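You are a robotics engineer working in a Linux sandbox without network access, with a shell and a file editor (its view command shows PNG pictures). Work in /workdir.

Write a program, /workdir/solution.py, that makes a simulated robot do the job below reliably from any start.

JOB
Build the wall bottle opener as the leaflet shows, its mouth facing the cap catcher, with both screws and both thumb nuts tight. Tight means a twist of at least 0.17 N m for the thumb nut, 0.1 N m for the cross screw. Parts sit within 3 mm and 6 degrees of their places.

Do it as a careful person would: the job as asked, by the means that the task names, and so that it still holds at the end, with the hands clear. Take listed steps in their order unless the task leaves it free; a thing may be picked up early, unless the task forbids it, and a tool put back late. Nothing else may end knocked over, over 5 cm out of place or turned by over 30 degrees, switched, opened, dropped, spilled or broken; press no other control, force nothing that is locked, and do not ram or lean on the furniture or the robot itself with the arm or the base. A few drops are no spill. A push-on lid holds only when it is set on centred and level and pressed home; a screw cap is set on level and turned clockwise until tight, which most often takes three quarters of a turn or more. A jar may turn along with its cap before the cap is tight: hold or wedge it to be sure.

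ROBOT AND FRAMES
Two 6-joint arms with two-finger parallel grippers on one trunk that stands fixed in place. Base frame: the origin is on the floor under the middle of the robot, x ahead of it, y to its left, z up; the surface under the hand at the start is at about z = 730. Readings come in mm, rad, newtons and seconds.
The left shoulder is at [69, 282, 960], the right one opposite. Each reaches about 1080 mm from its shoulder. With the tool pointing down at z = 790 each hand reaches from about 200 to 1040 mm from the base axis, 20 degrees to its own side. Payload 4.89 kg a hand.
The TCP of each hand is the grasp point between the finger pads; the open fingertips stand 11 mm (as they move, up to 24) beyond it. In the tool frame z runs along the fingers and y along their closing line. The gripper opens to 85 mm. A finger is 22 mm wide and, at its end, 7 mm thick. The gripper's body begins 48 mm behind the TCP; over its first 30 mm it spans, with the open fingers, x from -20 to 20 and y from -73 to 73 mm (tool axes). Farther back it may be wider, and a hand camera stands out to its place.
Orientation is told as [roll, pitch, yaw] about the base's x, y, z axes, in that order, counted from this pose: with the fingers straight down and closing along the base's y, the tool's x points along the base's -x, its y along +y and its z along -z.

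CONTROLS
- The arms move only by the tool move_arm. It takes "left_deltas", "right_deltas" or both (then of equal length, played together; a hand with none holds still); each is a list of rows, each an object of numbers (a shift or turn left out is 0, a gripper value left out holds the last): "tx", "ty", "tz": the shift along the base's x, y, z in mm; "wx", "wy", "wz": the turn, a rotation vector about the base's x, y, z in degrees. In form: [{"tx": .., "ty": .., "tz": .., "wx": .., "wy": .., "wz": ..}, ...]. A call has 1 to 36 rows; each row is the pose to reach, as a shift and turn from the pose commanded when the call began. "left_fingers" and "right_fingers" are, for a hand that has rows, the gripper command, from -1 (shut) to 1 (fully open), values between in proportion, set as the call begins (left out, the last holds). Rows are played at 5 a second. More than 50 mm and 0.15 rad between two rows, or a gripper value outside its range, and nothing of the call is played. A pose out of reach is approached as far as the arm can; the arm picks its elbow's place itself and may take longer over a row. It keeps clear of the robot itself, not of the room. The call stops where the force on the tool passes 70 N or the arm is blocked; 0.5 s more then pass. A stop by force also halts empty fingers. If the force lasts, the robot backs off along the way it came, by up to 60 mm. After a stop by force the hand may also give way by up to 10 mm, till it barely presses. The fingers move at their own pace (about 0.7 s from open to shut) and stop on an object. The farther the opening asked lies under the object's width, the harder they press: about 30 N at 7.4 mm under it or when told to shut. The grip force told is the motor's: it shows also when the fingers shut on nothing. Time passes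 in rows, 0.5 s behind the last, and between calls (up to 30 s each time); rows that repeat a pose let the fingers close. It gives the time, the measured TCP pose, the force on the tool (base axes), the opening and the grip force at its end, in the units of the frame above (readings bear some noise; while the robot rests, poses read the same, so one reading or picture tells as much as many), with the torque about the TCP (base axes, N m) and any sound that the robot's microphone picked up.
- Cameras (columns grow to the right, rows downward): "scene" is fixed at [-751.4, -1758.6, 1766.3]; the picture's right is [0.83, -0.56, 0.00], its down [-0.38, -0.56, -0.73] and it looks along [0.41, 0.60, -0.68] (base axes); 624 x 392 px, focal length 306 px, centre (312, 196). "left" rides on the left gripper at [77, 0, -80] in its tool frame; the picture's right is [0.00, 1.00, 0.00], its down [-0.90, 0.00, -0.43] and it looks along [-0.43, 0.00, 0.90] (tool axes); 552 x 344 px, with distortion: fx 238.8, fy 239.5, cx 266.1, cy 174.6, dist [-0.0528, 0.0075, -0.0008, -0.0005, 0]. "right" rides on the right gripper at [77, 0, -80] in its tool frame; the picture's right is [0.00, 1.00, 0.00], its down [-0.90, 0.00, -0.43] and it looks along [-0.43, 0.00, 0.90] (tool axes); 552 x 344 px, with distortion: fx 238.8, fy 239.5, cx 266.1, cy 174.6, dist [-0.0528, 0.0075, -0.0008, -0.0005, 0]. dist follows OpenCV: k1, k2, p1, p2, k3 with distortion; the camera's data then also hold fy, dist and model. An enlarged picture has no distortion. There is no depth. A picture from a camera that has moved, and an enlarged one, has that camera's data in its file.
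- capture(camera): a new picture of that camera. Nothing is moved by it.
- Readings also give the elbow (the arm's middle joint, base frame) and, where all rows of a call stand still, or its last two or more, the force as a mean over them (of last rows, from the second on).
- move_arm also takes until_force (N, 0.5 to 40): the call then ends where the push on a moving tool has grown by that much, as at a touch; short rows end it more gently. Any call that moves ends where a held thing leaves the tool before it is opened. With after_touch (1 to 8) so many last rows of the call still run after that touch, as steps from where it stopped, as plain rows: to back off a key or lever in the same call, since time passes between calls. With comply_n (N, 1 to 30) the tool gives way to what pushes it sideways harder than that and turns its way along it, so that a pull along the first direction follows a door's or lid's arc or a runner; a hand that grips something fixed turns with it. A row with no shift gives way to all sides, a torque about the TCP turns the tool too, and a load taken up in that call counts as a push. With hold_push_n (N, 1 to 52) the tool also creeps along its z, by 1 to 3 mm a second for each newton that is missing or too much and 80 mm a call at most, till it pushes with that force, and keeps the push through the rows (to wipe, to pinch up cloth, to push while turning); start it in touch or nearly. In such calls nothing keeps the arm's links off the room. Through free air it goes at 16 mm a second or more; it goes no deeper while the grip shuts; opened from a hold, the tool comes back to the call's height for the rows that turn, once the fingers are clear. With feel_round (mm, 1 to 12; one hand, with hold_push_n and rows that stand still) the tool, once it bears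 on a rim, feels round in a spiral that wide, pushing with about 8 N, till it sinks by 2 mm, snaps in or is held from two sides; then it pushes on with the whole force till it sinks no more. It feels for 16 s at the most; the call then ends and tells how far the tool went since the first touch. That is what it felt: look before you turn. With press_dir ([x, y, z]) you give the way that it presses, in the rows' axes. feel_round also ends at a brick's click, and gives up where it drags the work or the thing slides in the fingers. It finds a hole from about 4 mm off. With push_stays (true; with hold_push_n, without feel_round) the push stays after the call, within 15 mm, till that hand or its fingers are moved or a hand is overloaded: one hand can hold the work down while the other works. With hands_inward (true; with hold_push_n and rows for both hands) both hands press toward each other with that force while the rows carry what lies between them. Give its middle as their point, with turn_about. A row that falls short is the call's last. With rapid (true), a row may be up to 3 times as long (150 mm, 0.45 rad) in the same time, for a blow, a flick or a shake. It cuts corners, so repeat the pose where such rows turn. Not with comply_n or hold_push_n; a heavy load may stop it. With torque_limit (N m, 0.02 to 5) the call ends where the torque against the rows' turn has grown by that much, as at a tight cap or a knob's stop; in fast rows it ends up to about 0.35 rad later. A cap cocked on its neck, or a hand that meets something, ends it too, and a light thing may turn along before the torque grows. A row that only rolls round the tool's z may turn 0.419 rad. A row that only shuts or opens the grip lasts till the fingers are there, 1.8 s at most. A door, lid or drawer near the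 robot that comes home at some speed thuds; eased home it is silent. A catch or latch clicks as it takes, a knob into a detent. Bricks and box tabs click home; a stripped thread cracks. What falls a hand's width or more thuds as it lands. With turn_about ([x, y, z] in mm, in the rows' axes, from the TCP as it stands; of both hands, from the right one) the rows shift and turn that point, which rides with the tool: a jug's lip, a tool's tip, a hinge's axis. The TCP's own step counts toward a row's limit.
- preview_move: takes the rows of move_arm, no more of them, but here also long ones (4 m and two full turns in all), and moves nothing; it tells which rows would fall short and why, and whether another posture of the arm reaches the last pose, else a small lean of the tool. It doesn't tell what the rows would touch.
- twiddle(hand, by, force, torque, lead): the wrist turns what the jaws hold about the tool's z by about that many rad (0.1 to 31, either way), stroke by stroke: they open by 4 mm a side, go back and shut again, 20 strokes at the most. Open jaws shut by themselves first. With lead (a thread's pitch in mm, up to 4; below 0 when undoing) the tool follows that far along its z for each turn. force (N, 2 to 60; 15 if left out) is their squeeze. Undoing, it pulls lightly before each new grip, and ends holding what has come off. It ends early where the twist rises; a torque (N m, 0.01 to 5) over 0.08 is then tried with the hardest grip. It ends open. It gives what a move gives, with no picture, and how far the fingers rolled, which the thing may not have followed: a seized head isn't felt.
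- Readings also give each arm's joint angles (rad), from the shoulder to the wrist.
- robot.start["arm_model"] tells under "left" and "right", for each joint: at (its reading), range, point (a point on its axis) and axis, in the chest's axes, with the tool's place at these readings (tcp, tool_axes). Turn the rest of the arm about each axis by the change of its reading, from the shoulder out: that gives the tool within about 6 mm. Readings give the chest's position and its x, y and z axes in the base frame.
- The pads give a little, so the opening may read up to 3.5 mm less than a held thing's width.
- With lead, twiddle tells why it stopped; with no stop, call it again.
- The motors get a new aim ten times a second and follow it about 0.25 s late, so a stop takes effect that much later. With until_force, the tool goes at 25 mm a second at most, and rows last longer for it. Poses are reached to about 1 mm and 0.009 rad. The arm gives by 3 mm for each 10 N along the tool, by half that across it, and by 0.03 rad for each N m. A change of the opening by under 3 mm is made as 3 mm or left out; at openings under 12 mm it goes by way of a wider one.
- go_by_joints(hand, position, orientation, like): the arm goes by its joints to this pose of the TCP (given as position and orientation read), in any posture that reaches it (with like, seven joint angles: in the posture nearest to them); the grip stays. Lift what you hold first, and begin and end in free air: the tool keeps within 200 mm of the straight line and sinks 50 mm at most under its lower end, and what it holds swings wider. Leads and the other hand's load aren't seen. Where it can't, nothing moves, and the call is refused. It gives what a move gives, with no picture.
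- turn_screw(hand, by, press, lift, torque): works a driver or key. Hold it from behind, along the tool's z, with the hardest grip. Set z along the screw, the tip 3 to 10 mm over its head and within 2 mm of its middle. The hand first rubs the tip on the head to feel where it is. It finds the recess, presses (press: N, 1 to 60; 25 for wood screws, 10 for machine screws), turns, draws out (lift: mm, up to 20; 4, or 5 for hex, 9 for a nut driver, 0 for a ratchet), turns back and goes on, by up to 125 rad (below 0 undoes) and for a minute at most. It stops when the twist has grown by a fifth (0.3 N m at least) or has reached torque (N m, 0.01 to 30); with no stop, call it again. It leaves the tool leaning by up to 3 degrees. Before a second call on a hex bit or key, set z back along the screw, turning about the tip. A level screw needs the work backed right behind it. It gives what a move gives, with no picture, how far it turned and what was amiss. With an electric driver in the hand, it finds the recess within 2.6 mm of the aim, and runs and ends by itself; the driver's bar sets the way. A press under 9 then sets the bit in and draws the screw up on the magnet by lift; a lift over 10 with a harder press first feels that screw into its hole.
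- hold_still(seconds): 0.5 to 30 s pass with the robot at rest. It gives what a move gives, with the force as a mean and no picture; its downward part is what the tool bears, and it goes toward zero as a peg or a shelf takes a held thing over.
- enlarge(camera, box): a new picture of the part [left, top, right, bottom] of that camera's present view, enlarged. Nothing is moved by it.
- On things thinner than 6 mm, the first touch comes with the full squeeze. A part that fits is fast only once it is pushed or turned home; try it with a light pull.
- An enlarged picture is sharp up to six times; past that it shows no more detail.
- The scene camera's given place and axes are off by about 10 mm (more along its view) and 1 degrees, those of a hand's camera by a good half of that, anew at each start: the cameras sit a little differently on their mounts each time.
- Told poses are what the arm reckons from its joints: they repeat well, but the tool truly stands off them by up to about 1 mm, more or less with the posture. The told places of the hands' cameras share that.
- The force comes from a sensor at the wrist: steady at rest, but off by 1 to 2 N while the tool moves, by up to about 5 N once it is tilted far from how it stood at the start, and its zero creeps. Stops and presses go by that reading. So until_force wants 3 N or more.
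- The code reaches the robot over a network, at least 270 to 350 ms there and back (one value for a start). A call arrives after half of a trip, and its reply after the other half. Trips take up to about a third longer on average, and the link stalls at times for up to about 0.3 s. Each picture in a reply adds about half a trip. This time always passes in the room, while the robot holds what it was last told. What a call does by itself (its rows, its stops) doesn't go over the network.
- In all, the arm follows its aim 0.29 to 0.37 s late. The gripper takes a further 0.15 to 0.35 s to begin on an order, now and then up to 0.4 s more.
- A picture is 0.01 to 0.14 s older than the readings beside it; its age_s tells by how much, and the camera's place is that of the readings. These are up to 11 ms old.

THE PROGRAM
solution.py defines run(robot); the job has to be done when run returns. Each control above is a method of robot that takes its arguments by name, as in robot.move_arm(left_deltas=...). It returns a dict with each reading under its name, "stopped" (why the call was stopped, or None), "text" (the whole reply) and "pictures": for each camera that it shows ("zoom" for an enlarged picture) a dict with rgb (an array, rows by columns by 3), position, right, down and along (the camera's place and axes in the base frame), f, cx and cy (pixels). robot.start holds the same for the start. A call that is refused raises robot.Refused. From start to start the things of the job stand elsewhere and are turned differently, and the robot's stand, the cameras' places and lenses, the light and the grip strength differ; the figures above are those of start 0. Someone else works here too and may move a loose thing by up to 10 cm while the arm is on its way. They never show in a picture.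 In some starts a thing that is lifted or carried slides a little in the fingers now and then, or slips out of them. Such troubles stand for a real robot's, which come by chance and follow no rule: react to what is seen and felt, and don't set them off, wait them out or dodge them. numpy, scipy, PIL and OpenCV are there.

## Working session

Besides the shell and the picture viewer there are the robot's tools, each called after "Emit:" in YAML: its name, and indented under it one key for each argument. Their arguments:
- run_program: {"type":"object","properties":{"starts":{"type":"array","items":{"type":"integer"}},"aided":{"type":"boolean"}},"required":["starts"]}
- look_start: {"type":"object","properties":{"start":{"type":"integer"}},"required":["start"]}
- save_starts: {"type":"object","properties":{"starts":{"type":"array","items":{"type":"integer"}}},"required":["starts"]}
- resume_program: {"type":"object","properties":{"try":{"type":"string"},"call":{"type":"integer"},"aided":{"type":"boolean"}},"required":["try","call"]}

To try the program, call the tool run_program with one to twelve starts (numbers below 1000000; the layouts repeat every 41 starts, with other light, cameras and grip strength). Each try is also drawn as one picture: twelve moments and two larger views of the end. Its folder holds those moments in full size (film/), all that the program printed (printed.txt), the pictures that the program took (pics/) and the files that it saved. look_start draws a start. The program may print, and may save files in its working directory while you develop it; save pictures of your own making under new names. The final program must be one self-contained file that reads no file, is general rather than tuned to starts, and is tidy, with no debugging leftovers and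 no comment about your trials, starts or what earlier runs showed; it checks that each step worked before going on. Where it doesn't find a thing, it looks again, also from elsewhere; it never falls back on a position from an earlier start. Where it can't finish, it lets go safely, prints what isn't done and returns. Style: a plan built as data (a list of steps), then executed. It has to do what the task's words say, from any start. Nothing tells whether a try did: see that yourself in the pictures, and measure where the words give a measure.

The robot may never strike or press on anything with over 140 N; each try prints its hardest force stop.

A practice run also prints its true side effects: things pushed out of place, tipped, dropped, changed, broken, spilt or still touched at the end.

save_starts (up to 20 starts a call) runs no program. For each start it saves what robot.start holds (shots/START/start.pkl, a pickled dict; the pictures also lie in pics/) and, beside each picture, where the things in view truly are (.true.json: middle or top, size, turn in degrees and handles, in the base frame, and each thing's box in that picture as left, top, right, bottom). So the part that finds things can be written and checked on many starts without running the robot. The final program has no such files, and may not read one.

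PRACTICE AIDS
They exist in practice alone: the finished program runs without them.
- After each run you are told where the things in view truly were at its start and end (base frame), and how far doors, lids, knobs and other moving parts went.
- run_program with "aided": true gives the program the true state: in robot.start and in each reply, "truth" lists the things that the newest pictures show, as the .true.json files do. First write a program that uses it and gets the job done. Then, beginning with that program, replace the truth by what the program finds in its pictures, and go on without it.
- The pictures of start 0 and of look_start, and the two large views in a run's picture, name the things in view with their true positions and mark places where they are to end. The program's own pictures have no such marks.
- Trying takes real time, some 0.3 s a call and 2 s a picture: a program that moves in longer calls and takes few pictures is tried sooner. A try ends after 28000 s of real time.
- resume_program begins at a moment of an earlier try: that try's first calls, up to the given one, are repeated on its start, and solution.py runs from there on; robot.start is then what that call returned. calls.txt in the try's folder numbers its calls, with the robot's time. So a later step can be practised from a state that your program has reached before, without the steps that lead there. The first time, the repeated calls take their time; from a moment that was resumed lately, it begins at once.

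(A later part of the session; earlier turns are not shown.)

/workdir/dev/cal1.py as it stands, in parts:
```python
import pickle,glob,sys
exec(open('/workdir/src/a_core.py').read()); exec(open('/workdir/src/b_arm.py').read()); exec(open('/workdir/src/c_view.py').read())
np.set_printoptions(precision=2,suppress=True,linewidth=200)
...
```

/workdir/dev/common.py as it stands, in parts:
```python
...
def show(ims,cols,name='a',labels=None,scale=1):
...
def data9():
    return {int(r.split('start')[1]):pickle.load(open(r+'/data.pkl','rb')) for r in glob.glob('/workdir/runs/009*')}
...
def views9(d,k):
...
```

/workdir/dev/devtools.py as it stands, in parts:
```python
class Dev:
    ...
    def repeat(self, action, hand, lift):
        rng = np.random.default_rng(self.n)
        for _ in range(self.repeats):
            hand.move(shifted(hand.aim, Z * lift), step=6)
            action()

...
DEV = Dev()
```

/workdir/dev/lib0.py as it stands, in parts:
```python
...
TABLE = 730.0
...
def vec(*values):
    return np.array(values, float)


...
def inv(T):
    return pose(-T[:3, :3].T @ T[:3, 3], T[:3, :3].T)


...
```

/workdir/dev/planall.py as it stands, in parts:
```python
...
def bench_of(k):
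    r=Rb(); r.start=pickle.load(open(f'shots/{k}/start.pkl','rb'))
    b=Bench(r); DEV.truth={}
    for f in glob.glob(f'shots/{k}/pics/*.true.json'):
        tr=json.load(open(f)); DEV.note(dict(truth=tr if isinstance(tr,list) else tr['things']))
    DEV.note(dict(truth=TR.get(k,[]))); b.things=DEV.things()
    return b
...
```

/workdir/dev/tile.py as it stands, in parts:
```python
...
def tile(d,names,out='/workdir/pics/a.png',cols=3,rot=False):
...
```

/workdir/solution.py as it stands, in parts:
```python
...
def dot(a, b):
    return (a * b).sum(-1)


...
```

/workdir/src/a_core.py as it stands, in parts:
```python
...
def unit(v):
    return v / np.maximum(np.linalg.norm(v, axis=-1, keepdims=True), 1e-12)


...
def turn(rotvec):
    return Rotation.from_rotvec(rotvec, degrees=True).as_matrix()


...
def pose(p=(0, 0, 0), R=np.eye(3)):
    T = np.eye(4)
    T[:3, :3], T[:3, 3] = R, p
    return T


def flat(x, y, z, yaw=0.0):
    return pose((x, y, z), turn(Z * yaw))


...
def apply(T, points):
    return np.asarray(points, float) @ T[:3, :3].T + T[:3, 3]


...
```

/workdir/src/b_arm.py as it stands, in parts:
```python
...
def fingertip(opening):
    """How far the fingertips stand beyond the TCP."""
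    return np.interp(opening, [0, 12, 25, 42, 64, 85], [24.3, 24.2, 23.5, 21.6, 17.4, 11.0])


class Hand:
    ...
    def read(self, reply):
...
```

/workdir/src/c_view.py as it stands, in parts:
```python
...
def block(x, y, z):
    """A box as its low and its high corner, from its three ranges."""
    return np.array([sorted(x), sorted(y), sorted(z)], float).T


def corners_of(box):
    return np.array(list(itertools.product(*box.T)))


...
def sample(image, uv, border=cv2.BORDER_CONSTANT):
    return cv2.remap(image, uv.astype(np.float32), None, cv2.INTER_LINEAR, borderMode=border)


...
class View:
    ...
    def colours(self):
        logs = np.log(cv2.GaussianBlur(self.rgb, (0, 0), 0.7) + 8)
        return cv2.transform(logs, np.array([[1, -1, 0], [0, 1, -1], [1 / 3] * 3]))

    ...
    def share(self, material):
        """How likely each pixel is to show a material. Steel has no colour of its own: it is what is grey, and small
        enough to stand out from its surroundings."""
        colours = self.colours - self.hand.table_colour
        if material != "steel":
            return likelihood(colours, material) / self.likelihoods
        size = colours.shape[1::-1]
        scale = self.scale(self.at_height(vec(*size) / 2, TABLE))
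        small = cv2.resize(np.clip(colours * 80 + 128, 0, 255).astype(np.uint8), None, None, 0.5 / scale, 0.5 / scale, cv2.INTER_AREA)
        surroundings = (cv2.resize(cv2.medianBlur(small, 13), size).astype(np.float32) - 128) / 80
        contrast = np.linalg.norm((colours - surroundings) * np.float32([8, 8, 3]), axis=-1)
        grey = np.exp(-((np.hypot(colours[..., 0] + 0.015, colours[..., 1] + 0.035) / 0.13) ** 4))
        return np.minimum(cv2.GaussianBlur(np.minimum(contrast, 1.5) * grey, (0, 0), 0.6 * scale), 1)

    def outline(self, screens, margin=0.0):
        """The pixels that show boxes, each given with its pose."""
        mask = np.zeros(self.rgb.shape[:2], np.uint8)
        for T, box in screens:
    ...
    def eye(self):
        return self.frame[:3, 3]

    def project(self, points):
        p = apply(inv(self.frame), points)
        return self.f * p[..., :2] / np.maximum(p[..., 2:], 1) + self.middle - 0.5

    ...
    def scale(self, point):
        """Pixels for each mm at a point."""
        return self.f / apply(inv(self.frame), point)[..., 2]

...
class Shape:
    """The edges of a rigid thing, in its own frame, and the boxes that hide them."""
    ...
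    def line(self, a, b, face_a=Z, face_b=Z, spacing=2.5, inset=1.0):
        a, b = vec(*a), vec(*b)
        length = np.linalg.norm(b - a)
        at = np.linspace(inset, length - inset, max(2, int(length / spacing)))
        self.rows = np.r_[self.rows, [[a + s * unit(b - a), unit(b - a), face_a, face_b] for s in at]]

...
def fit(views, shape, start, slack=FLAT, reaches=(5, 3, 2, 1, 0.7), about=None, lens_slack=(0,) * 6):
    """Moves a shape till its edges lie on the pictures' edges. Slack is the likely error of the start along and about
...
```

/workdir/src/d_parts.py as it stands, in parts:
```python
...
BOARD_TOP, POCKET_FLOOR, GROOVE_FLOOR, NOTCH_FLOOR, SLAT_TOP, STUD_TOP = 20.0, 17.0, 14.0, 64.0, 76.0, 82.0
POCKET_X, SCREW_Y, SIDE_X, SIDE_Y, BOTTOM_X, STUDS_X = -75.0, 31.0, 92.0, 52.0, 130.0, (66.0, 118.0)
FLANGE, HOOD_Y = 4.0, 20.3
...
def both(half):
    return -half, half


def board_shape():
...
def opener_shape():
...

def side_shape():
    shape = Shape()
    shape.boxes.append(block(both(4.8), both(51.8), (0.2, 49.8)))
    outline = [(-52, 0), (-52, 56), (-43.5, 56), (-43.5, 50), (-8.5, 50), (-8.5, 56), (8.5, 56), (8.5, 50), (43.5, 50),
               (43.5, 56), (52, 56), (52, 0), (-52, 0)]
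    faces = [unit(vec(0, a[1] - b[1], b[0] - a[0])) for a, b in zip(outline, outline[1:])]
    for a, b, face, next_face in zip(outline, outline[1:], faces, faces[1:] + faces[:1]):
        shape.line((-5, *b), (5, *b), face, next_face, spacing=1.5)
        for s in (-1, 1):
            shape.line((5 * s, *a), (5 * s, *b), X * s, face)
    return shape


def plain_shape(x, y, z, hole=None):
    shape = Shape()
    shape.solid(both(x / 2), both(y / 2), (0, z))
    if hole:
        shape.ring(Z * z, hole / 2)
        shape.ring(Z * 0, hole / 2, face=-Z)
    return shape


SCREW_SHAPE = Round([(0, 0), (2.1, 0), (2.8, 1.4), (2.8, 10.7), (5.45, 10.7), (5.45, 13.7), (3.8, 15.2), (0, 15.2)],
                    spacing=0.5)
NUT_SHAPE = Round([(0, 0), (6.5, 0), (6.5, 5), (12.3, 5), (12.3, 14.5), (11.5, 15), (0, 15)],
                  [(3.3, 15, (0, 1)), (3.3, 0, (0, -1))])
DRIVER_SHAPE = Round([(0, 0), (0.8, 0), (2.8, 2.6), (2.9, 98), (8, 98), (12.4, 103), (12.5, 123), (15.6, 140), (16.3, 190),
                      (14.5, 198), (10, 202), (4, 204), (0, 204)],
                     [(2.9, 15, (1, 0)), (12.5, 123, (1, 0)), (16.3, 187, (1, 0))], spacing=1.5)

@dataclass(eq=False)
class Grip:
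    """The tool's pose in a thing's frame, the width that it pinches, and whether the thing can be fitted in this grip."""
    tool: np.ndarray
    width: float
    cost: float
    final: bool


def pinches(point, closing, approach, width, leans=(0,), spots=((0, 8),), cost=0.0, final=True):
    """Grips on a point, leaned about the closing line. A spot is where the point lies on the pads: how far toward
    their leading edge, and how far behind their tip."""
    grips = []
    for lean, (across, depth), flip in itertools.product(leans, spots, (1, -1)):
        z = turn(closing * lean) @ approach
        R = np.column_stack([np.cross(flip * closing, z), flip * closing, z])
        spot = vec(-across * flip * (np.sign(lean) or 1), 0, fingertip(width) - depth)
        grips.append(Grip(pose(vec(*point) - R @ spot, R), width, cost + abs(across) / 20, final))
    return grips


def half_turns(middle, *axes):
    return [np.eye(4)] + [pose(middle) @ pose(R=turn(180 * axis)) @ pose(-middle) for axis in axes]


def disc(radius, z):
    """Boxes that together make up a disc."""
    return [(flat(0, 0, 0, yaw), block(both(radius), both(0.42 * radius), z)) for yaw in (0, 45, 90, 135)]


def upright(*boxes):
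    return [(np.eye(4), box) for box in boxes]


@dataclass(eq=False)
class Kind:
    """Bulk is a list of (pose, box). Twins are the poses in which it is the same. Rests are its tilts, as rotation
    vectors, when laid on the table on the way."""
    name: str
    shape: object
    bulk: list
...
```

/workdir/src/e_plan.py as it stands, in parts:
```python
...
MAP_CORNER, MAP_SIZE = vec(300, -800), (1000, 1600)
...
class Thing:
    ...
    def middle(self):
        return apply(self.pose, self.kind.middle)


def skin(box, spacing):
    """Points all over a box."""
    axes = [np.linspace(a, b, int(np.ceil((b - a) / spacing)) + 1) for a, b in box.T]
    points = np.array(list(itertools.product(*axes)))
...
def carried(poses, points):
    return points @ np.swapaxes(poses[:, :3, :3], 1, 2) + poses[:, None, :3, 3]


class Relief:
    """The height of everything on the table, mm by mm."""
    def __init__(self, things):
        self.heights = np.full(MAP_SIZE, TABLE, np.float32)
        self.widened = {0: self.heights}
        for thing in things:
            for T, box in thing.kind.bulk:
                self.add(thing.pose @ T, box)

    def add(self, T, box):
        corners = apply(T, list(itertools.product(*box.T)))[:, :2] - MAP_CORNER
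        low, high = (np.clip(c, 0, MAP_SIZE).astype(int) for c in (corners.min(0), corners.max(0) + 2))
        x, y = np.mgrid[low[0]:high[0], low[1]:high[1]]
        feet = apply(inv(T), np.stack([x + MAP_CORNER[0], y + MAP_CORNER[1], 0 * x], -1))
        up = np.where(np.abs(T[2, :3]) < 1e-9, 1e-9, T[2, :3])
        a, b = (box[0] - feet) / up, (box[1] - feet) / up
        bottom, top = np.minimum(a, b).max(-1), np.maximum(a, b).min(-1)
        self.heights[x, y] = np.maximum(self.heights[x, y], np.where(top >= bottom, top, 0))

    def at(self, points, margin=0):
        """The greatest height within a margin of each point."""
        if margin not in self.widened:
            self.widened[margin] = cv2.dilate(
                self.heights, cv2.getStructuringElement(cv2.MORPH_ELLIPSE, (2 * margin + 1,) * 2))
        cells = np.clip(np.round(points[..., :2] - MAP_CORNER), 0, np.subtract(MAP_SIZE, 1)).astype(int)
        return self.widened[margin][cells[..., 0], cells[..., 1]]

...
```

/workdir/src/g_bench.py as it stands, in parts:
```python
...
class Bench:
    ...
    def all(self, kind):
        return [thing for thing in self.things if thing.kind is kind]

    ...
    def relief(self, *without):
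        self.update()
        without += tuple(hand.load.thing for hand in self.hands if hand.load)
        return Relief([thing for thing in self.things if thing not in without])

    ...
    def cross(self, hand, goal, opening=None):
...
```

View /workdir/pics/a.png

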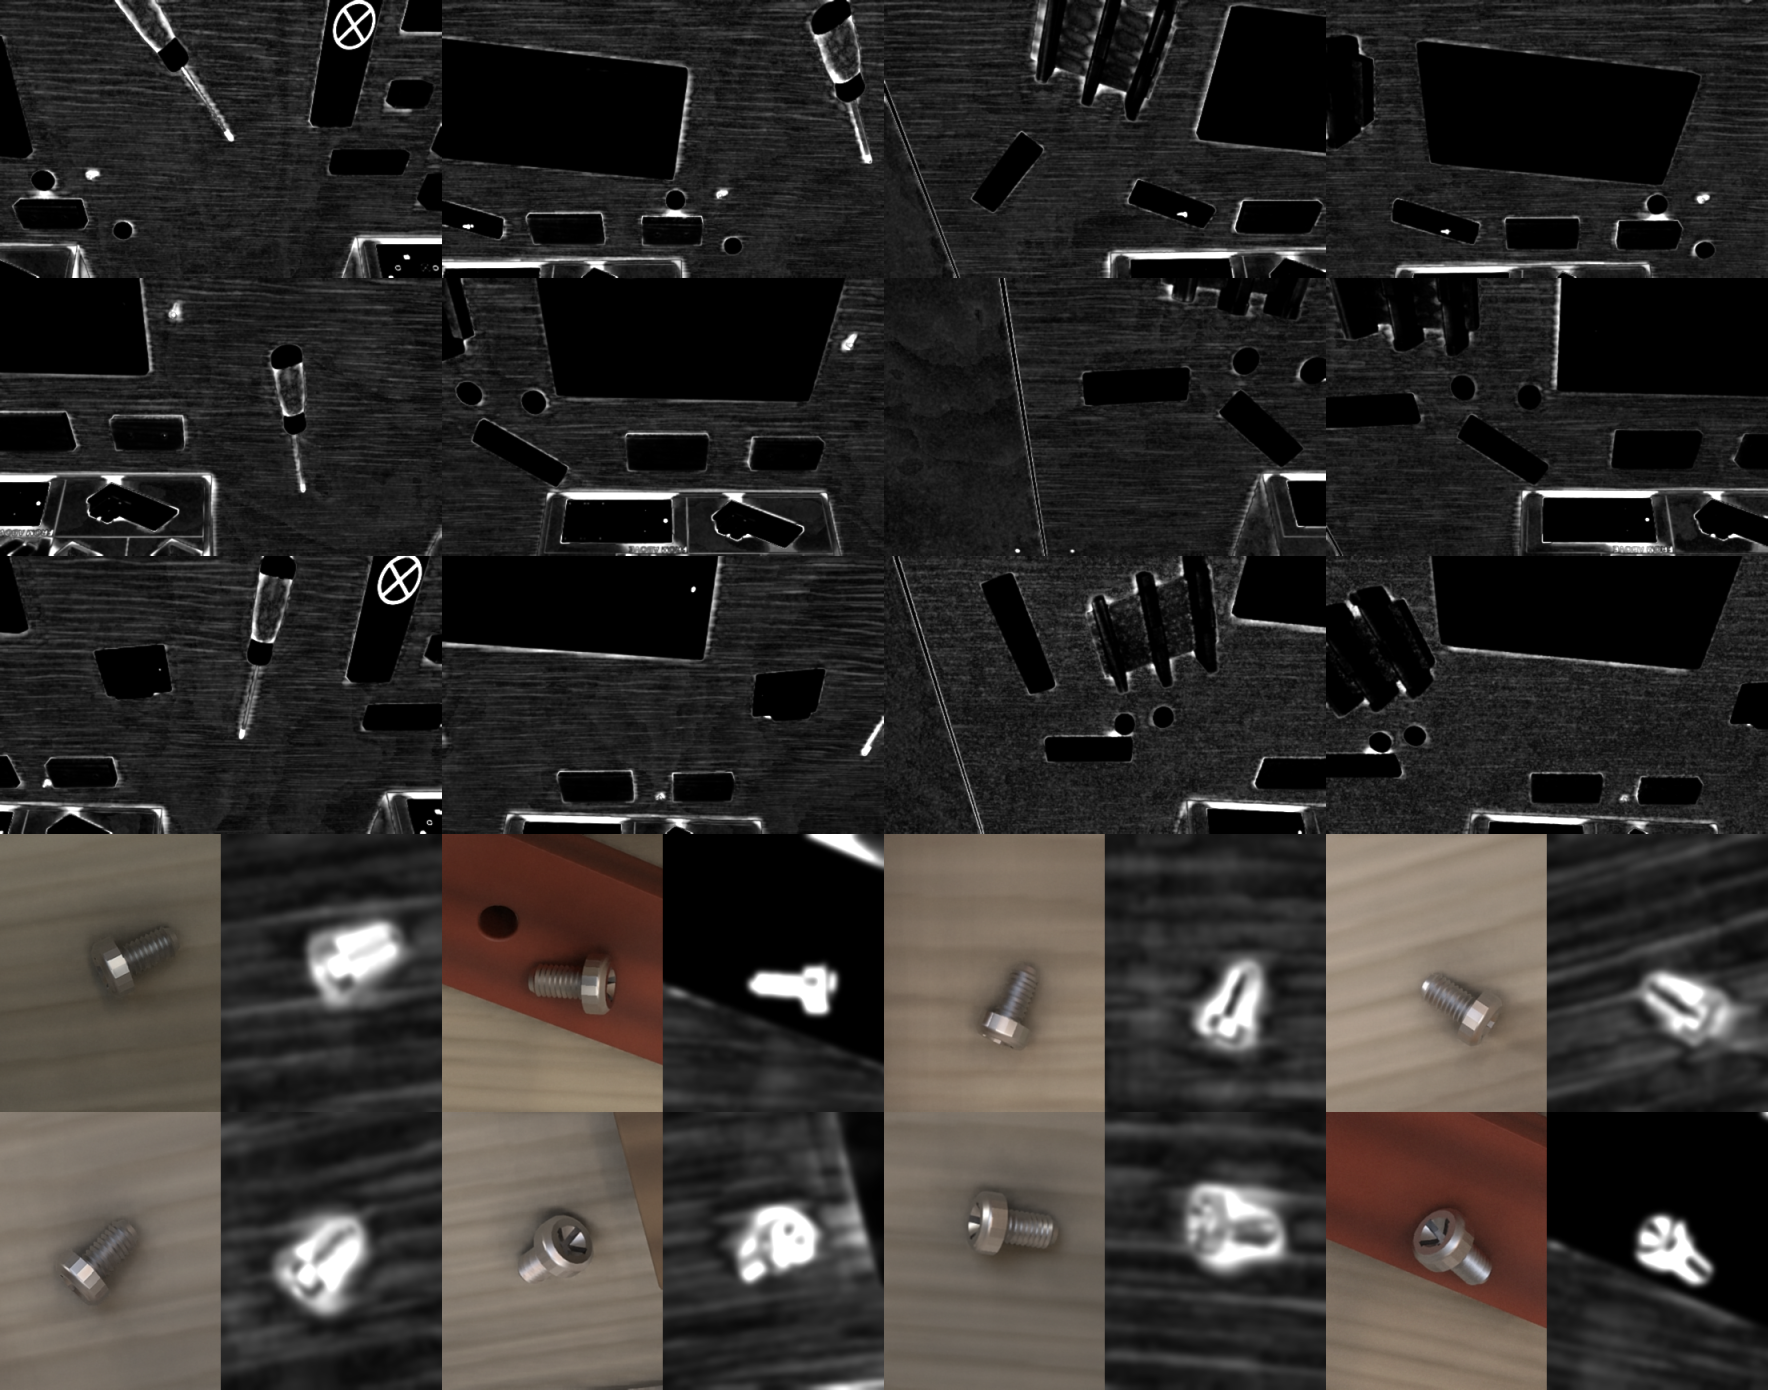

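```bash
cd /workdir; python3 - <<'E'
s=open('src/c_view.py').read()
old=s[s.index("        small = cv2.resize(np.clip(colours * 80"):s.index("        return np.minimum(cv2.GaussianBlur(np.minimum(contrast")]
new='''        grey = np.exp(-((np.hypot(colours[..., 0] + 0.015, colours[..., 1] + 0.035) / 0.13) ** 4))
        levels = np.clip(np.where(grey[..., None] > 0.5, colours, (0, 0, -0.2)) * 80 + 128, 0, 255).astype(np.uint8)
        small = cv2.resize(levels, None, None, 0.5 / scale, 0.5 / scale, cv2.INTER_AREA)
        surroundings = (cv2.resize(cv2.medianBlur(small, 13), size).astype(np.float32) - 128) / 80
        contrast = np.linalg.norm((colours - surroundings) * np.float32([10, 10, 3]), axis=-1)
'''
s=s.replace(old,new)
open('src/c_view.py','w').write(s)

s=open('src/d_parts.py').read()
head=s[:s.index('@dataclass(eq=False)\nclass Grip')]
head=head.replace('''def side_shape():
    shape = Shape()''','''def side_shape():
    shape = Shape(bevel=0.6)''').replace('''def plain_shape(x, y, z, hole=None):
    shape = Shape()''','''def plain_shape(x, y, z, hole=None):
    shape = Shape(bevel=0.6)''')
head=head.replace('''SCREW_SHAPE =''','''def leaflet_shape():
    shape = Shape()
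    shape.line((0, -210, 0), (0, 210, 0), spacing=4)
    for y in both(210):
        shape.line((0, y, 0), apply(LEAFLET_LEAN, (0, y, 120)), spacing=4)
    return shape


LEAFLET_LEAN = pose(R=turn(Y * 20))
SCREW_SHAPE =''')
tail='''@dataclass(eq=False)
class Grip:
    """The tool's pose in a thing's frame, the width that it pinches, and whether the thing can be fitted in this grip."""
    tool: np.ndarray
    width: float
    cost: float
    final: bool


def pinches(point, closing, approach, width, leans=(0,), spots=((0, 8),), cost=0.0, final=True):
    """Grips on a point, leaned about the closing line. A spot is where the point lies on the pads: how far toward
    their leading edge, and how far behind their tip."""
    grips = []
    for lean, (across, depth), flip in itertools.product(leans, spots, (1, -1)):
        z = turn(closing * lean) @ approach
        R = np.column_stack([np.cross(flip * closing, z), flip * closing, z])
        spot = vec(-across * flip * (np.sign(lean) or 1), 0, fingertip(width) - depth)
        grips.append(Grip(pose(vec(*point) - R @ spot, R), width, cost + abs(across) / 20, final))
    return grips


def half_turns(middle, *axes):
    return [np.eye(4)] + [pose(middle) @ pose(R=turn(180 * axis)) @ pose(-middle) for axis in axes]


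def disc(radius, z):
    """Boxes that together make up a disc."""
    return [(flat(0, 0, 0, yaw), block(both(radius), both(0.42 * radius), z)) for yaw in (0, 45, 90, 135)]


def upright(*boxes):
    return [(np.eye(4), box) for box in boxes]


@dataclass
class Coat:
    """Patches of surface in one material: their middles, and their normals scaled by their areas."""
    material: str
    points: np.ndarray
    areas: np.ndarray


def box_coat(material, bulk, spacing):
    points, areas = [], []
    for (T, box), axis, end in itertools.product(bulk, range(3), (0, 1)):
        counts = np.where(np.arange(3) == axis, 1, np.maximum(np.round((box[1] - box[0]) / spacing), 2)).astype(int)
        size = np.where(np.arange(3) == axis, 1, (box[1] - box[0]) / counts)
        patches = box[0] + (np.array(list(np.ndindex(*counts))) + 0.5) * size
        patches[:, axis] = box[end, axis]
        points.append(apply(T, patches))
        areas.append(np.tile(T[:3, axis] * (2 * end - 1) * size.prod(), (len(patches), 1)))
    points, areas = np.concatenate(points), np.concatenate(areas)
    outside = np.ones(len(points), bool)
    for T, box in bulk:
        probes = apply(inv(T), points + 0.1 * unit(areas))
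        outside &= np.any((probes < box[0]) | (probes > box[1]), axis=1)
    return Coat(material, points[outside], areas[outside])


def round_coat(material, shape, spacing, *heights):
    points, areas = [], []
    for a, b, (out, up) in zip(shape.outline, shape.outline[1:], shape.normals):
        rings = int(np.ceil(np.linalg.norm(b - a) / spacing))
        for radius, z in a + np.outer((np.arange(rings) + 0.5) / rings, b - a):
            count = max(4, int(2 * np.pi * radius / spacing))
            for spoke in map(along, np.arange(count) * 360 / count):
                if not heights or any(low <= z <= high for low, high in heights):
                    points.append(radius * spoke + z * Z)
                    areas.append((out * spoke + up * Z) * 2 * np.pi * radius / count * np.linalg.norm(b - a) / rings)
    return Coat(material, np.array(points), np.array(areas))


@dataclass(eq=False)
class Kind:
    """Bulk is a list of (pose, box). Coats are what it shows of which material; one material's name stands for all of
    its bulk. Twins are the poses in which it is the same. Rests are the tilts, as rotation vectors, in which it can lie."""
    name: str
    shape: object
    bulk: list
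    coats: object = ()
    grips: list = field(default_factory=list)
    twins: list = field(default_factory=lambda: [np.eye(4)])
    rests: list = field(default_factory=lambda: [Z * 0])

    def __post_init__(self):
        self.corners = np.concatenate([apply(T, corners_of(box)) for T, box in self.bulk])
        self.middle = (self.corners.min(0) + self.corners.max(0)) / 2
        self.radius = np.linalg.norm(self.corners - self.middle, axis=1).max()
        self.turned = isinstance(self.shape, Round)
        if isinstance(self.coats, str):
            self.coats = [box_coat(self.coats, self.bulk, self.radius / 6)]

    def lowest(self, R):
        """How far above its origin its lowest point is, with these axes."""
        if self.turned:
            return (self.shape.outline @ vec(-np.hypot(*R[2, :2]), R[2, 2])).min()
        return (self.corners @ R[2]).min()

    def lying(self, R, x, y, floor=TABLE):
        """Its pose with these axes, its middle over a point and its lowest point on the floor."""
        return pose((*(vec(x, y) - R[:2] @ self.middle), floor - self.lowest(R)), R)


SPINS = [flat(0, 0, 0, yaw) for yaw in range(0, 360, 15)]
LEANS = (0, -15, 15, -30, 30, -42, 42)
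SCREW_HEAD, SCREW_LENGTH, SCREW_TILT = 12.2, 15.2, 74.5
RACK_FLOOR, RACK_PITCH = 8.0, 48.0

BOARD = Kind("backboard", board_shape(), upright(
    block(both(150), both(65), (0, BOARD_TOP)), *[block((x - 3, x + 3), both(3), (0, STUD_TOP)) for x in STUDS_X]),
    [box_coat("oak", upright(block(both(150), both(65), (0, BOARD_TOP))), 18)])
OPENER = Kind("opener", opener_shape(),
              upright(block(both(26), both(40), (0, FLANGE)), block((-23, 22), both(HOOD_Y), (0, 22)),
                      block((-11, 22), both(HOOD_Y), (0, 32))), "red",
              pinches((4, 0, 20), Y, -Z, 2 * HOOD_Y, LEANS, [(0, 9)])
              + pinches((0, 0, 3), X, -Z, 52, LEANS[1:], [(8.5, 1)], cost=2, final=False))
SIDE = Kind("side panel", side_shape(),
            upright(block(both(5), both(52), (0, 50)),
                    *[block(both(5), y, (0, 56)) for y in ((-52, -43.5), both(8.5), (43.5, 52))]), "maple",
            pinches((0, 0, 43), X, -Z, 10, LEANS, [(0, 12)]), half_turns(Z * 28, Z), [Y * 0, Y * 90, X * 90, Y * 180])
BOTTOM = Kind("bottom panel", plain_shape(10, 93, 49), upright(block(both(5), both(46.5), (0, 49))), "maple",
              pinches((0, 25, 39), X, -Z, 10, LEANS, [(0, 10)]) + pinches((0, -25, 39), X, -Z, 10, LEANS, [(0, 10)]),
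              half_turns(Z * 24.5, X, Y, Z), [Y * 0, Y * 90, X * 90])
SLAT = Kind("slat", plain_shape(34, 122, 12, hole=7), upright(block(both(17), both(61), (0, 12))), "redwood",
            pinches((0, 0, 9), X, -Z, 34, spots=[(0, 3.5)])
            + [grip for y in (0, -30, 30)
               for grip in pinches((0, y, 8), X, -Z, 34, LEANS[1:], [(6, 3.5)], cost=0.5 + abs(y) / 50, final=False)]
            + [grip for y in (-30, 30) for grip in pinches((0, y, 9), X, -Z, 34, spots=[(0, 3.5)], cost=1)],
            half_turns(Z * 6, X, Y, Z), [Y * 0, Y * 90, X * 90])
SCREW = Kind("screw", SCREW_SHAPE, disc(3, (0, 11)) + disc(5.45, (10.7, SCREW_LENGTH)), [round_coat("steel", SCREW_SHAPE, 2)],
             pinches((0, 0, SCREW_HEAD), Y, -Z, 10.9, (14,), [(-7.2, 2.8)])
             + pinches((0, 0, SCREW_HEAD), Y, -Z, 10.9, (SCREW_TILT,), [(0, 4.3)], final=False)
             + pinches((0, 0, SCREW_HEAD), Y, -Z, 10.9, (30, 45, 60), [(-7.5, 3)], final=False)
             + pinches((0, 0, SCREW_HEAD), Y, -Z, 10.9, (90, 105, 118), [(7.5, 3)], final=False),
             SPINS, [Y * SCREW_TILT, Y * 180])
NUT = Kind("thumb nut", NUT_SHAPE, disc(6.5, (0, 5)) + disc(12.5, (5, 15)), [round_coat("brass", NUT_SHAPE, 4)],
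           pinches((0, 0, 10), Y, -Z, 25, spots=[(0, 5)])
           + pinches((0, 0, 10), Y, -Z, 25, range(15, 181, 15), [(0, 4), (-7, 3), (7, 3)], cost=0.3, final=False),
           SPINS, [Y * 0, Y * 90, Y * 180, Y * 41])
DRIVER_COLLAR = pinches((0, 0, 113), Y, -Z, 25, (90, 75, 105, 60, 120), [(0, 6)])
DRIVER_HANDLE = pinches((0, 0, 166), Y, -Z, 32, (90, 75, 105, 60, 120), [(0, 8)])
DRIVER_BUTT = pinches((0, 0, 180), Y, -Z, 32, spots=[(0, 19)])
DRIVER = Kind("screwdriver", DRIVER_SHAPE, disc(3, (0, 98)) + disc(12.5, (98, 130)) + disc(16.3, (130, 204)),
              [round_coat("green", DRIVER_SHAPE, 8, (98, 123), (187, 204)), round_coat("black", DRIVER_SHAPE, 10, (123, 187))],
              DRIVER_COLLAR + DRIVER_HANDLE, SPINS, [Y * 87.3])
RACK_BULK = upright(block(both(65.5), both(35), (0, RACK_FLOOR)),
                    *[block((a * s, b * s), both(35), (0, 26)) for a, b in ((5.5, 42.5), (53.5, 65.5)) for s in (-1, 1)])
RACK = Kind("panel rack", plain_shape(131, 70, 26), RACK_BULK,
            [box_coat("maple", upright(*[block((x - 5, x + 5), both(50), (38, 59)) for x in (-RACK_PITCH, 0, RACK_PITCH)]), 12)])
SCREW_BLOCK = Kind("screw block", plain_shape(90, 40, 22), upright(block(both(45), both(20), (0, 22))), "walnut")
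NUT_BOARD = Kind("nut board", plain_shape(110, 50, 18),
                 upright(block(both(55), both(25), (0, 18)), block(both(30), both(3), (0, 26))), "walnut")
LEAFLET = Kind("leaflet", leaflet_shape(), [(LEAFLET_LEAN, block((0, 6), both(212), (0, 295)))],
               [box_coat("paper", [(LEAFLET_LEAN, block((0, 0.5), both(210), (0, 60)))], 16),
                box_coat("table", upright(block((-14, 0), both(210), (0, 0.5))), 16)])
'''
open('src/d_parts.py','w').write(head+tail)
s=open('src/e_plan.py').read()
s=s.replace("corners = apply(T, list(itertools.product(*box.T)))[:, :2] - MAP_CORNER","corners = apply(T, corners_of(box))[:, :2] - MAP_CORNER")
s=s.replace('''        return apply(self.pose, self.kind.middle)
''','''        return apply(self.pose, self.kind.middle)

    @property
    def boxes(self):
        return [(self.pose @ T, box) for T, box in self.kind.bulk]
''').replace('''            for T, box in thing.kind.bulk:
                self.add(thing.pose @ T, box)''','''            for T, box in thing.boxes:
                self.add(T, box)''')
open('src/e_plan.py','w').write(s)
E
cat > src/f_find.py <<'E'


# ---------------------------------------------------------------------------------------------------------------------
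# Finding things by their colours and outlines
# ---------------------------------------------------------------------------------------------------------------------

ALIKE = {"maple": {"oak"}, "oak": {"maple"}, "steel": {"black"}}
DICE = np.random.default_rng(0)


class Search:
    """What some pictures say for and against a kind of thing, apart from the things that are known to be there."""

    def __init__(self, kind, views, known):
        self.kind, self.views, self.known = kind, views, known
        materials = {coat.material for coat in kind.coats}
        materials = materials.union(*[ALIKE.get(material, ()) for material in materials])
        alike = [thing for thing in known if thing.kind is not RACK and materials & {coat.material for coat in thing.kind.coats}
                 or thing.kind is LEAFLET or thing.kind.shape is None or thing.kind is RACK and "walnut" in materials]
        self.maps = {}
        for view in views:
            blind = view.outline([box for thing in alike for box in thing.boxes], 2)
            blind |= view.outline([(view.tool, box) for box in view.finger_boxes], 1)
            seen = (~blind).astype(np.float32)
            doubt = np.where(view.outline([box for thing in known for box in thing.boxes]), np.float32(-0.25), np.float32(-1))
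            self.maps[view] = [np.dstack([np.maximum(2 * view.share(coat.material) - 1, doubt) * seen, seen]) for coat in kind.coats]

    def patches(self, relief, low, high):
        """Parts of a stretch of the table that show the kind's colour, each as points on what lies there."""
        step = np.clip(self.kind.radius / 8, 1.5, 5)
        x, y = np.mgrid[low[0]:high[0]:step, low[1]:high[1]:step]
        floor = np.dstack([x, y, relief.at(np.dstack([x, y]))])
        height = np.median(apply(self.kind.lying(turn(self.kind.rests[0]), 0, 0, 0), self.kind.coats[0].points)[:, 2])
        total = sum(sample(self.maps[view][0], view.project(floor + Z * height)) for view in self.views)
        shows = (total[..., 0] > -0.2 * total[..., 1]) & (total[..., 1] > 0.5)
        labels, _ = ndimage.label(ndimage.binary_opening(shows, np.ones((2, 2))))
        sizes = np.bincount(labels.ravel())[1:]
        least = 0.02 * np.linalg.norm(self.kind.coats[0].areas, axis=1).sum() / step ** 2
        return [floor[labels == i + 1] for i in np.argsort(-sizes)[:25] if sizes[i] > least]

    def likeness(self, poses, views):
        """For each pose, the area of the right colour less that of a wrong one, and the area that is seen."""
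        total = np.zeros((len(poses), 2))
        for i, coat in enumerate(self.kind.coats):
            points, areas = carried(poses, coat.points), coat.areas @ np.swapaxes(poses[:, :3, :3], 1, 2)
            for view in views:
                facing = np.maximum(dot(unit(view.eye - points), areas), 0)
                total += (facing[..., None] * sample(self.maps[view][i], view.project(points))).sum(1)
        return total.T / len(views)

    def climb(self, poses, views, spread):
        """Moves each pose by ever smaller random steps to where it covers the most of its colour."""
        for shrink in 0.6 ** np.arange(6):
            steps = DICE.normal(size=(len(poses), 20, 6)) * spread * shrink * (np.arange(20) > 0)[:, None]
            trials = np.repeat(poses[:, None], 20, 1)
            middles = trials[..., :3, :3] @ self.kind.middle + trials[..., :3, 3]
            trials[..., :3, :3] = turn(steps[..., 3:].reshape(-1, 3)).reshape(-1, 20, 3, 3) @ trials[..., :3, :3]
            trials[..., :3, 3] = middles + steps[..., :3] - trials[..., :3, :3] @ self.kind.middle
            scores = self.likeness(trials.reshape(-1, 4, 4), views)[0].reshape(-1, 20)
            poses = trials[np.arange(len(poses)), scores.argmax(1)]
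        return poses

    def guesses(self, patch, rests, loose):
        """Poses that would explain a patch, a few for each rest, with the pictures that show the patch best. A loose
        thing may also lean on others."""
        kind, centre = self.kind, patch.mean(0)
        probes = patch[::len(patch) // 50 + 1] + Z * 5
        shown = {view: sample(self.maps[view][0], view.project(probes)[None])[0, :, 1].mean() for view in self.views}
        views = sorted((view for view in self.views if shown[view] > 0.1), key=lambda v: -shown[v] ** 2 * v.scale(centre))[:4]
        chosen = []
        for rest in rests if views else ():
            spins = kind.turned and abs(turn(rest)[2, 2]) > 0.99
            yaws = [0] if spins else range(-10, 11, 5) if kind is LEAFLET else range(0, 360, 15)
            seeds = np.array([kind.lying(turn(Z * yaw) @ turn(rest), 0, 0, 0) for yaw in yaws])
            seeds = seeds[np.arange(120 if spins else 600) % len(seeds)]
            seeds[:, :3, 3] += patch[DICE.integers(len(patch), size=len(seeds))]
            seeds = seeds[np.argsort(-self.likeness(seeds, views)[0])]
            for _ in range(1 if spins else 4):
                chosen += list(seeds[:1])
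                seeds = seeds[dot(seeds[:, :3, :3], chosen[-1][:3, :3]).sum(1) < 2.5]
        if not chosen:
            return [], views
        spread = vec(1, 1, 0, 0, 0, 0) * kind.radius / 6 + vec(0, 0, 0, 0, 0, 3 if kind is LEAFLET else 8)
        poses = self.climb(np.array(chosen), views, spread)
        if loose:
            poses = np.r_[poses, self.climb(poses, views, spread + vec(0, 0, kind.radius / 8, 12, 12, 0))]
        return poses, views

    def best(self, relief, low, high, rests, loose):
        """The likeliest poses in a stretch of the table, the best first, each with the share of its outline that has the
        right colour and the pictures that show it."""
        found = []
        for patch in self.patches(relief, low, high):
            poses, views = self.guesses(patch, rests, loose)
            if len(poses):
                area, seen = self.likeness(poses, views)
                found += [(a, T, a / max(s, 1), views) for a, s, T in zip(area, seen, poses)]
        return sorted(found, key=lambda entry: -entry[0])
E
cat > dev/tfind.py <<'E'
exec(open('/workdir/dev/planall.py').read().split("if __name__")[0])
D=data9()
for k in (map(int,sys.argv[1:]) if sys.argv[1:] else sorted(D)):
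    b=bench_of(k); vs=[v for g,v in views9(D[k],k) if g=='survey']; known=[]; t0=time.time(); out=[]
    for kind in (BOARD,LEAFLET,RACK,NUT_BOARD,SCREW_BLOCK,OPENER,SLAT,SLAT,DRIVER,NUT,NUT,SCREW,SCREW):
        t1=time.time()
        F=Search(kind,vs,known).best(Relief(known),(400,-530),(1180,530),kind.rests[:1],False)
        if not F: out.append(kind.name[:6]+' NONE'); continue
        a,T,fill,_=F[0]; m=apply(T,kind.middle)
        tr=min(b.all(kind),key=lambda t:np.linalg.norm(t.middle-m),default=None)
        e=np.linalg.norm((tr.middle-m)[:2]) if tr else -1
        nx=next((f for f in F if all(np.linalg.norm((t.middle-apply(f[1],kind.middle))[:2])>kind.radius for t in b.all(kind))),(0,0,0))
        out.append(f"{kind.name[:3]} {'' if e<6 else '!!!'}e{e:.0f} {a:.0f}/{fill:.2f} f{nx[0]:.0f}")
        known.append(Thing(kind,T))
        if kind is RACK: known+=b.all(SIDE)+b.all(BOTTOM)
    print(k,' | '.join(out),round(time.time()-t0,1))
E
python3 dev/tfind.py
```

```text
2 bac e4 20192/0.84 f284 | lea e1 6299/0.44 f1332 | pan e1 2783/0.86 f-28 | nut e2 4745/0.88 f2486 | scr e2 3626/0.92 f-550 | ope e1 3154/0.83 f921 | sla e3 4070/1.00 f-1597 | sla e3 3363/0.92 f-1545 | scr e1 1869/0.75 f1460 | thu e1 407/0.75 f84 | thu e6 132/0.24 f83 | scr e2 84/0.70 f37 | scr e1 71/0.60 f37 6.3
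9 bac e3 21781/0.81 f-453 | lea e2 4450/0.25 f1682 | pan e2 4054/0.94 f0 | nut e2 4058/0.92 f2614 | scr e1 3814/0.97 f-1 | ope e2 3446/0.96 f0 | sla e3 3100/0.94 f0 | sla e3 2375/0.89 f0 | scr !!!e7 1750/0.79 f575 | thu e1 459/0.86 f75 | thu e1 232/0.83 f76 | scr e4 74/0.59 f72 | scr !!!e202 69/0.58 f69 5.8
14 bac e4 21622/0.88 f0 | lea !!!e657 4293/0.31 f4293 | pan e4 2220/0.82 f-1023 | nut e1 4567/0.85 f2818 | scr e2 3745/0.96 f287 | ope e4 3207/0.88 f1139 | sla e4 3640/1.00 f0 | sla e1 3100/0.98 f0 | scr e4 1770/0.71 f854 | thu e1 417/0.76 f48 | thu e1 373/0.70 f49 | scr e3 94/0.76 f52 | scr e3 92/0.73 f52 5.4
17 bac e2 19617/0.84 f546 | lea !!!e65 3098/0.25 f275 | pan e3 2503/0.92 f-601 | nut e1 4854/0.91 f2783 | scr e1 3836/0.98 f-714 | ope !!!e7 3046/0.81 f1074 | sla e2 3615/0.94 f0 | sla e3 2417/0.96 f0 | scr !!!e105 1562/0.57 f1562 | thu e0 447/0.85 f110 | thu e1 353/0.80 f115 | scr e1 71/0.64 f68 | scr e1 70/0.58 f68 5.6
18 bac e6 26873/0.87 f605 | lea e3 7083/0.51 f3620 | pan e4 2608/0.87 f0 | nut e2 3598/0.88 f2706 | scr e2 3828/0.97 f-269 | ope e2 3071/0.96 f0 | sla e3 3659/0.97 f0 | sla e3 3147/0.98 f0 | scr e2 2319/0.82 f1592 | thu e1 409/0.75 f91 | thu e1 402/0.74 f91 | scr e0 80/0.67 f73 | scr !!!e190 73/0.63 f73 6.3
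20 bac e2 21057/0.84 f-6931 | lea e1 6061/0.47 f2176 | pan e3 2137/0.90 f-207 | nut e1 4704/0.87 f2745 | scr e1 3823/0.97 f498 | ope e2 3710/0.96 f902 | sla e4 3755/0.99 f0 | sla e3 3361/0.92 f0 | scr e4 1887/0.76 f1265 | thu e0 436/0.80 f69 | thu e0 401/0.74 f72 | scr e3 99/0.81 f58 | scr !!!e277 58/0.47 f58 6.0
26 bac !!!e6 21962/0.82 f-99 | lea !!!e776 3357/0.35 f3357 | pan e1 2649/0.83 f-1571 | nut e1 4769/0.92 f2456 | scr e1 3274/0.96 f-114 | ope e1 3265/0.87 f-892 | sla e2 3576/0.91 f-693 | sla e3 1247/0.96 f-883 | scr e2 2312/0.82 f0 | thu e1 480/0.90 f97 | thu e1 358/0.65 f91 | scr !!!e129 115/0.94 f115 | scr !!!e148 111/0.92 f111 7.0
28 bac !!!e8 19463/0.86 f0 | lea !!!e8 3685/0.23 f3152 | pan e1 4338/0.95 f0 | nut e2 4637/0.89 f2440 | scr e2 3186/0.96 f-493 | ope e3 3229/0.92 f0 | sla e3 3829/0.97 f0 | sla e4 3584/1.00 f0 | scr !!!e102 1498/0.55 f710 | thu e1 463/0.85 f114 | thu e1 463/0.86 f117 | scr !!!e92 95/0.75 f95 | scr e1 81/0.65 f60 5.9
33 bac e4 23261/0.84 f260 | lea e2 4938/0.27 f3124 | pan !!!e6 2958/0.85 f0 | nut e1 4276/0.93 f2753 | scr e2 3424/0.97 f-557 | ope e1 2787/0.93 f0 | sla e3 3708/0.99 f0 | sla e3 3507/1.00 f0 | scr !!!e105 1961/0.68 f1961 | thu e1 480/0.89 f97 | thu e1 422/0.78 f102 | scr e2 78/0.63 f71 | scr !!!e754 71/0.63 f71 6.3
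34 bac !!!e7 22836/0.78 f-3005 | lea e4 4243/0.26 f1799 | pan e3 3274/0.85 f0 | nut e2 4810/0.94 f2385 | scr e2 3083/0.98 f-71 | ope e2 2637/0.95 f0 | sla e2 3989/0.99 f0 | sla e3 3942/0.99 f0 | scr e1 2240/0.81 f813 | thu e1 376/0.78 f64 | thu e1 339/0.81 f64 | scr e1 80/0.70 f33 | scr e3 72/0.61 f33 6.3
37 bac e6 27054/0.85 f-1333 | lea e4 3109/0.18 f1030 | pan e3 3945/0.90 f0 | nut e2 3962/0.92 f2763 | scr e1 3723/0.95 f-411 | ope e1 3128/0.88 f0 | sla e2 3866/0.98 f0 | sla e1 2981/1.00 f0 | scr e3 1562/0.80 f0 | thu e1 444/0.81 f84 | thu !!!e6 174/0.83 f83 | scr !!!e100 68/0.57 f68 | scr e2 60/0.51 f58 5.9
38 bac !!!e7 23086/0.87 f112 | lea e2 3744/0.24 f2286 | pan e2 2836/0.89 f0 | nut e3 3583/0.93 f2884 | scr e3 3864/0.98 f-346 | ope e2 2987/0.91 f0 | sla e4 3778/0.99 f0 | sla e5 2761/1.00 f0 | scr e4 1872/0.79 f1543 | thu e2 432/0.79 f82 | thu e4 385/0.72 f81 | scr e1 83/0.69 f61 | scr e3 64/0.72 f60 6.2
```

```bash
cd /workdir; python3 - <<'E'
s=open('src/f_find.py').read()
s=s.replace('''            seeds[:, :3, 3] += patch[DICE.integers(len(patch), size=len(seeds))]
''','''            seeds[:, :2, 3] = -seeds[:, :2, :3] @ kind.coats[0].points.mean(0)
            seeds[:, :3, 3] += patch[DICE.integers(len(patch), size=len(seeds))]
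''')
open('src/f_find.py','w').write(s)
s=open('src/d_parts.py').read()
s=s.replace('''round_coat("black", DRIVER_SHAPE, 10, (123, 187))],''','''round_coat("black", DRIVER_SHAPE, 10, (123, 187)),
               round_coat("steel", DRIVER_SHAPE, 8, (0, 98))],''')
s=s.replace('''               [box_coat("paper", [(LEAFLET_LEAN, block((0, 0.5), both(210), (0, 60)))], 16),
                box_coat("table", upright(block((-14, 0), both(210), (0, 0.5))), 16)])''','''               [box_coat("paper", [(LEAFLET_LEAN, block((0, 0.1), y, z)) for y, z in
                                   ((both(210), (0, 10)), ((-210, -200), (10, 80)), ((200, 210), (10, 80)))], 12),
                box_coat("table", upright(block((-16, -4), both(225), (0, 0.1))), 16)])''')
open('src/d_parts.py','w').write(s)
E
cat > dev/tfind.py <<'E'
exec(open('/workdir/dev/planall.py').read().split("if __name__")[0])
D=data9(); ims=[]; labs=[]; DEV.keep=False
for k in (map(int,sys.argv[1:]) if sys.argv[1:] else sorted(D)):
    b=bench_of(k); vs=[v for g,v in views9(D[k],k) if g=='survey']; known=[]; t0=time.time(); out=[]
    truth=b.things; b.things=known
    for kind in (BOARD,LEAFLET,RACK,NUT_BOARD,SCREW_BLOCK,OPENER,SLAT,SLAT,DRIVER,NUT,NUT,SCREW):
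        F=Search(kind,vs,known).best(Relief(known),(400,-530),(1180,530),kind.rests[:1],False)
        if not F: out.append(kind.name[:6]+' NONE'); continue
        same=[t for t in truth if t.kind is kind]
        if kind is SCREW:
            seen=[]
            for a,T,fill,V in F:
                m=apply(T,kind.middle)
                if all(np.linalg.norm(m-q)>10 for q in seen) and len(seen)<6:
                    seen.append(m); v=V[0]; u=v.project(m); s=v.scale(m); M=np.array([[s*70/130,0,u[0]-35*s],[0,s*70/130,u[1]-35*s]])
                    ims.append(cv2.warpAffine(v.rgb*1.3,M,(130,130),flags=cv2.WARP_INVERSE_MAP|cv2.INTER_CUBIC))
                    labs.append(f"{k} {a:.0f} {fill:.2f} {len(V)} {'TRUE' if min(np.linalg.norm(t.middle-m) for t in same)<8 else ''}\n{m[0]:.0f},{m[1]:.0f}")
            for _ in range(6-len(seen)): ims.append(np.zeros((130,130,3))); labs.append('')
            break
        fits=[(b.fit(Thing(kind,T),V,(8,8,0,0,0,6),(8,5,3,2,1.5,1)),fill,a) for a,T,fill,V in F[:6]]
        r,fill,a=max(fits,key=lambda f:f[0].support+f[2]/F[0][0])
        T=r.pose; m=apply(T,kind.middle)
        tr=min(same,key=lambda t:np.linalg.norm(t.middle-m),default=None)
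        e=np.linalg.norm((tr.middle-m)[:2]) if tr else -1
        out.append(f"{kind.name[:3]} {'' if e<4 else '!!!'}e{e:.0f} {fill:.2f} s{r.support:.2f}")
        known.append(Thing(kind,T))
        if kind is RACK: known+=[t for t in truth if t.kind in (SIDE,BOTTOM)]
    print(k,'|'.join(out),round(time.time()-t0,1))
show(ims,12,'a',labs)
E
python3 dev/tfind.py
```

```text
2 bac e1 0.83 s0.87|lea e2 0.86 s0.86|pan e1 0.86 s0.63|nut e3 0.88 s0.63|scr e1 0.92 s0.76|ope e0 0.84 s0.73|sla e1 1.00 s0.95|sla e1 0.91 s0.88|scr !!!e4 0.50 s0.37|thu e2 0.75 s0.72|thu !!!e4 0.23 s0.51 11.3
9 bac e4 0.78 s0.39|lea !!!e10 0.80 s0.58|pan e1 0.94 s0.43|nut e1 0.93 s0.52|scr e1 0.97 s0.70|ope e0 0.96 s0.61|sla e0 0.94 s0.76|sla e1 0.90 s0.68|scr !!!e5 0.71 s0.60|thu e1 0.86 s0.61|thu e1 0.82 s0.69 10.3
14 bac e1 0.87 s0.68|lea e4 0.93 s0.98|pan e2 0.84 s0.68|nut e3 0.86 s0.62|scr e1 0.96 s0.77|ope e1 0.88 s0.55|sla e2 0.99 s0.80|sla e2 0.98 s0.82|scr !!!e4 0.62 s0.73|thu e1 0.76 s0.62|thu e2 0.70 s0.69 10.6
17 bac e0 0.83 s0.86|lea !!!e12 0.76 s0.92|pan e0 0.92 s0.72|nut e2 0.91 s0.56|scr e1 0.98 s0.95|ope e2 0.80 s0.78|sla e1 0.94 s0.92|sla e1 0.98 s0.95|scr !!!e5 0.72 s0.68|thu e1 0.85 s0.72|thu e1 0.80 s0.60 8.5
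18 bac e1 0.85 s0.60|lea !!!e6 0.88 s0.66|pan e1 0.88 s0.40|nut e2 0.89 s0.43|scr e2 0.96 s0.64|ope e1 0.96 s0.47|sla e1 0.97 s0.62|sla e1 0.98 s0.73|scr e2 0.70 s0.66|thu e1 0.75 s0.54|thu e1 0.73 s0.53 10.5
20 bac e0 0.85 s0.66|lea !!!e5 0.70 s0.60|pan e1 0.89 s0.74|nut e1 0.87 s0.55|scr e1 0.96 s0.71|ope e0 0.96 s0.73|sla e1 1.00 s1.00|sla e1 0.93 s0.72|scr !!!e5 0.68 s0.62|thu e1 0.74 s0.73|thu e1 0.80 s0.64 11.2
26 bac e1 0.82 s0.88|lea e2 0.53 s0.86|pan e2 0.83 s0.50|nut e2 0.92 s0.68|scr e1 0.96 s0.85|ope e1 0.87 s0.92|sla e0 0.91 s0.85|sla e2 0.94 s0.81|scr e4 0.70 s0.43|thu e1 0.89 s0.78|thu e1 0.64 s0.53 10.0
28 bac e1 0.85 s0.97|lea !!!e73 0.64 s0.69|pan e1 0.95 s0.62|nut e0 0.89 s0.65|scr e0 0.96 s0.84|ope e1 0.94 s0.75|sla e1 0.97 s0.90|sla e1 1.00 s0.87|scr !!!e5 0.47 s0.41|thu e0 0.85 s0.83|thu e1 0.86 s0.76 9.1
33 bac e1 0.85 s0.84|lea !!!e23 0.77 s0.77|pan e1 0.85 s0.50|nut e1 0.93 s0.60|scr e1 0.98 s0.79|ope e1 0.96 s0.80|sla e1 0.98 s0.84|sla e0 1.00 s0.68|scr !!!e5 0.74 s0.53|thu e0 0.89 s0.70|thu e1 0.77 s0.76 11.0
34 bac !!!e7 0.72 s0.44|lea !!!e31 0.65 s0.51|pan e1 0.85 s0.55|nut e1 0.94 s0.57|scr e1 0.98 s0.79|ope e2 0.95 s0.68|sla e0 0.99 s0.97|sla e1 0.99 s0.66|scr e3 0.49 s0.47|thu e2 0.79 s0.53|thu e1 0.81 s0.56 10.8
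37 bac e2 0.85 s0.58|lea !!!e32 0.61 s0.51|pan e2 0.89 s0.52|nut e3 0.92 s0.56|scr e0 0.95 s0.61|ope e1 0.89 s0.67|sla e1 0.99 s0.63|sla e1 0.99 s0.65|scr e1 0.71 s0.52|thu e1 0.82 s0.58|thu !!!e5 0.81 s0.43 10.5
38 bac e2 0.88 s0.80|lea !!!e6 0.56 s0.83|pan e1 0.89 s0.52|nut e1 0.94 s0.56|scr e3 0.98 s0.88|ope e1 0.93 s0.74|sla e2 0.98 s0.64|sla e1 1.00 s0.67|scr e3 0.65 s0.62|thu e2 0.80 s0.65|thu e3 0.72 s0.67 9.8
```

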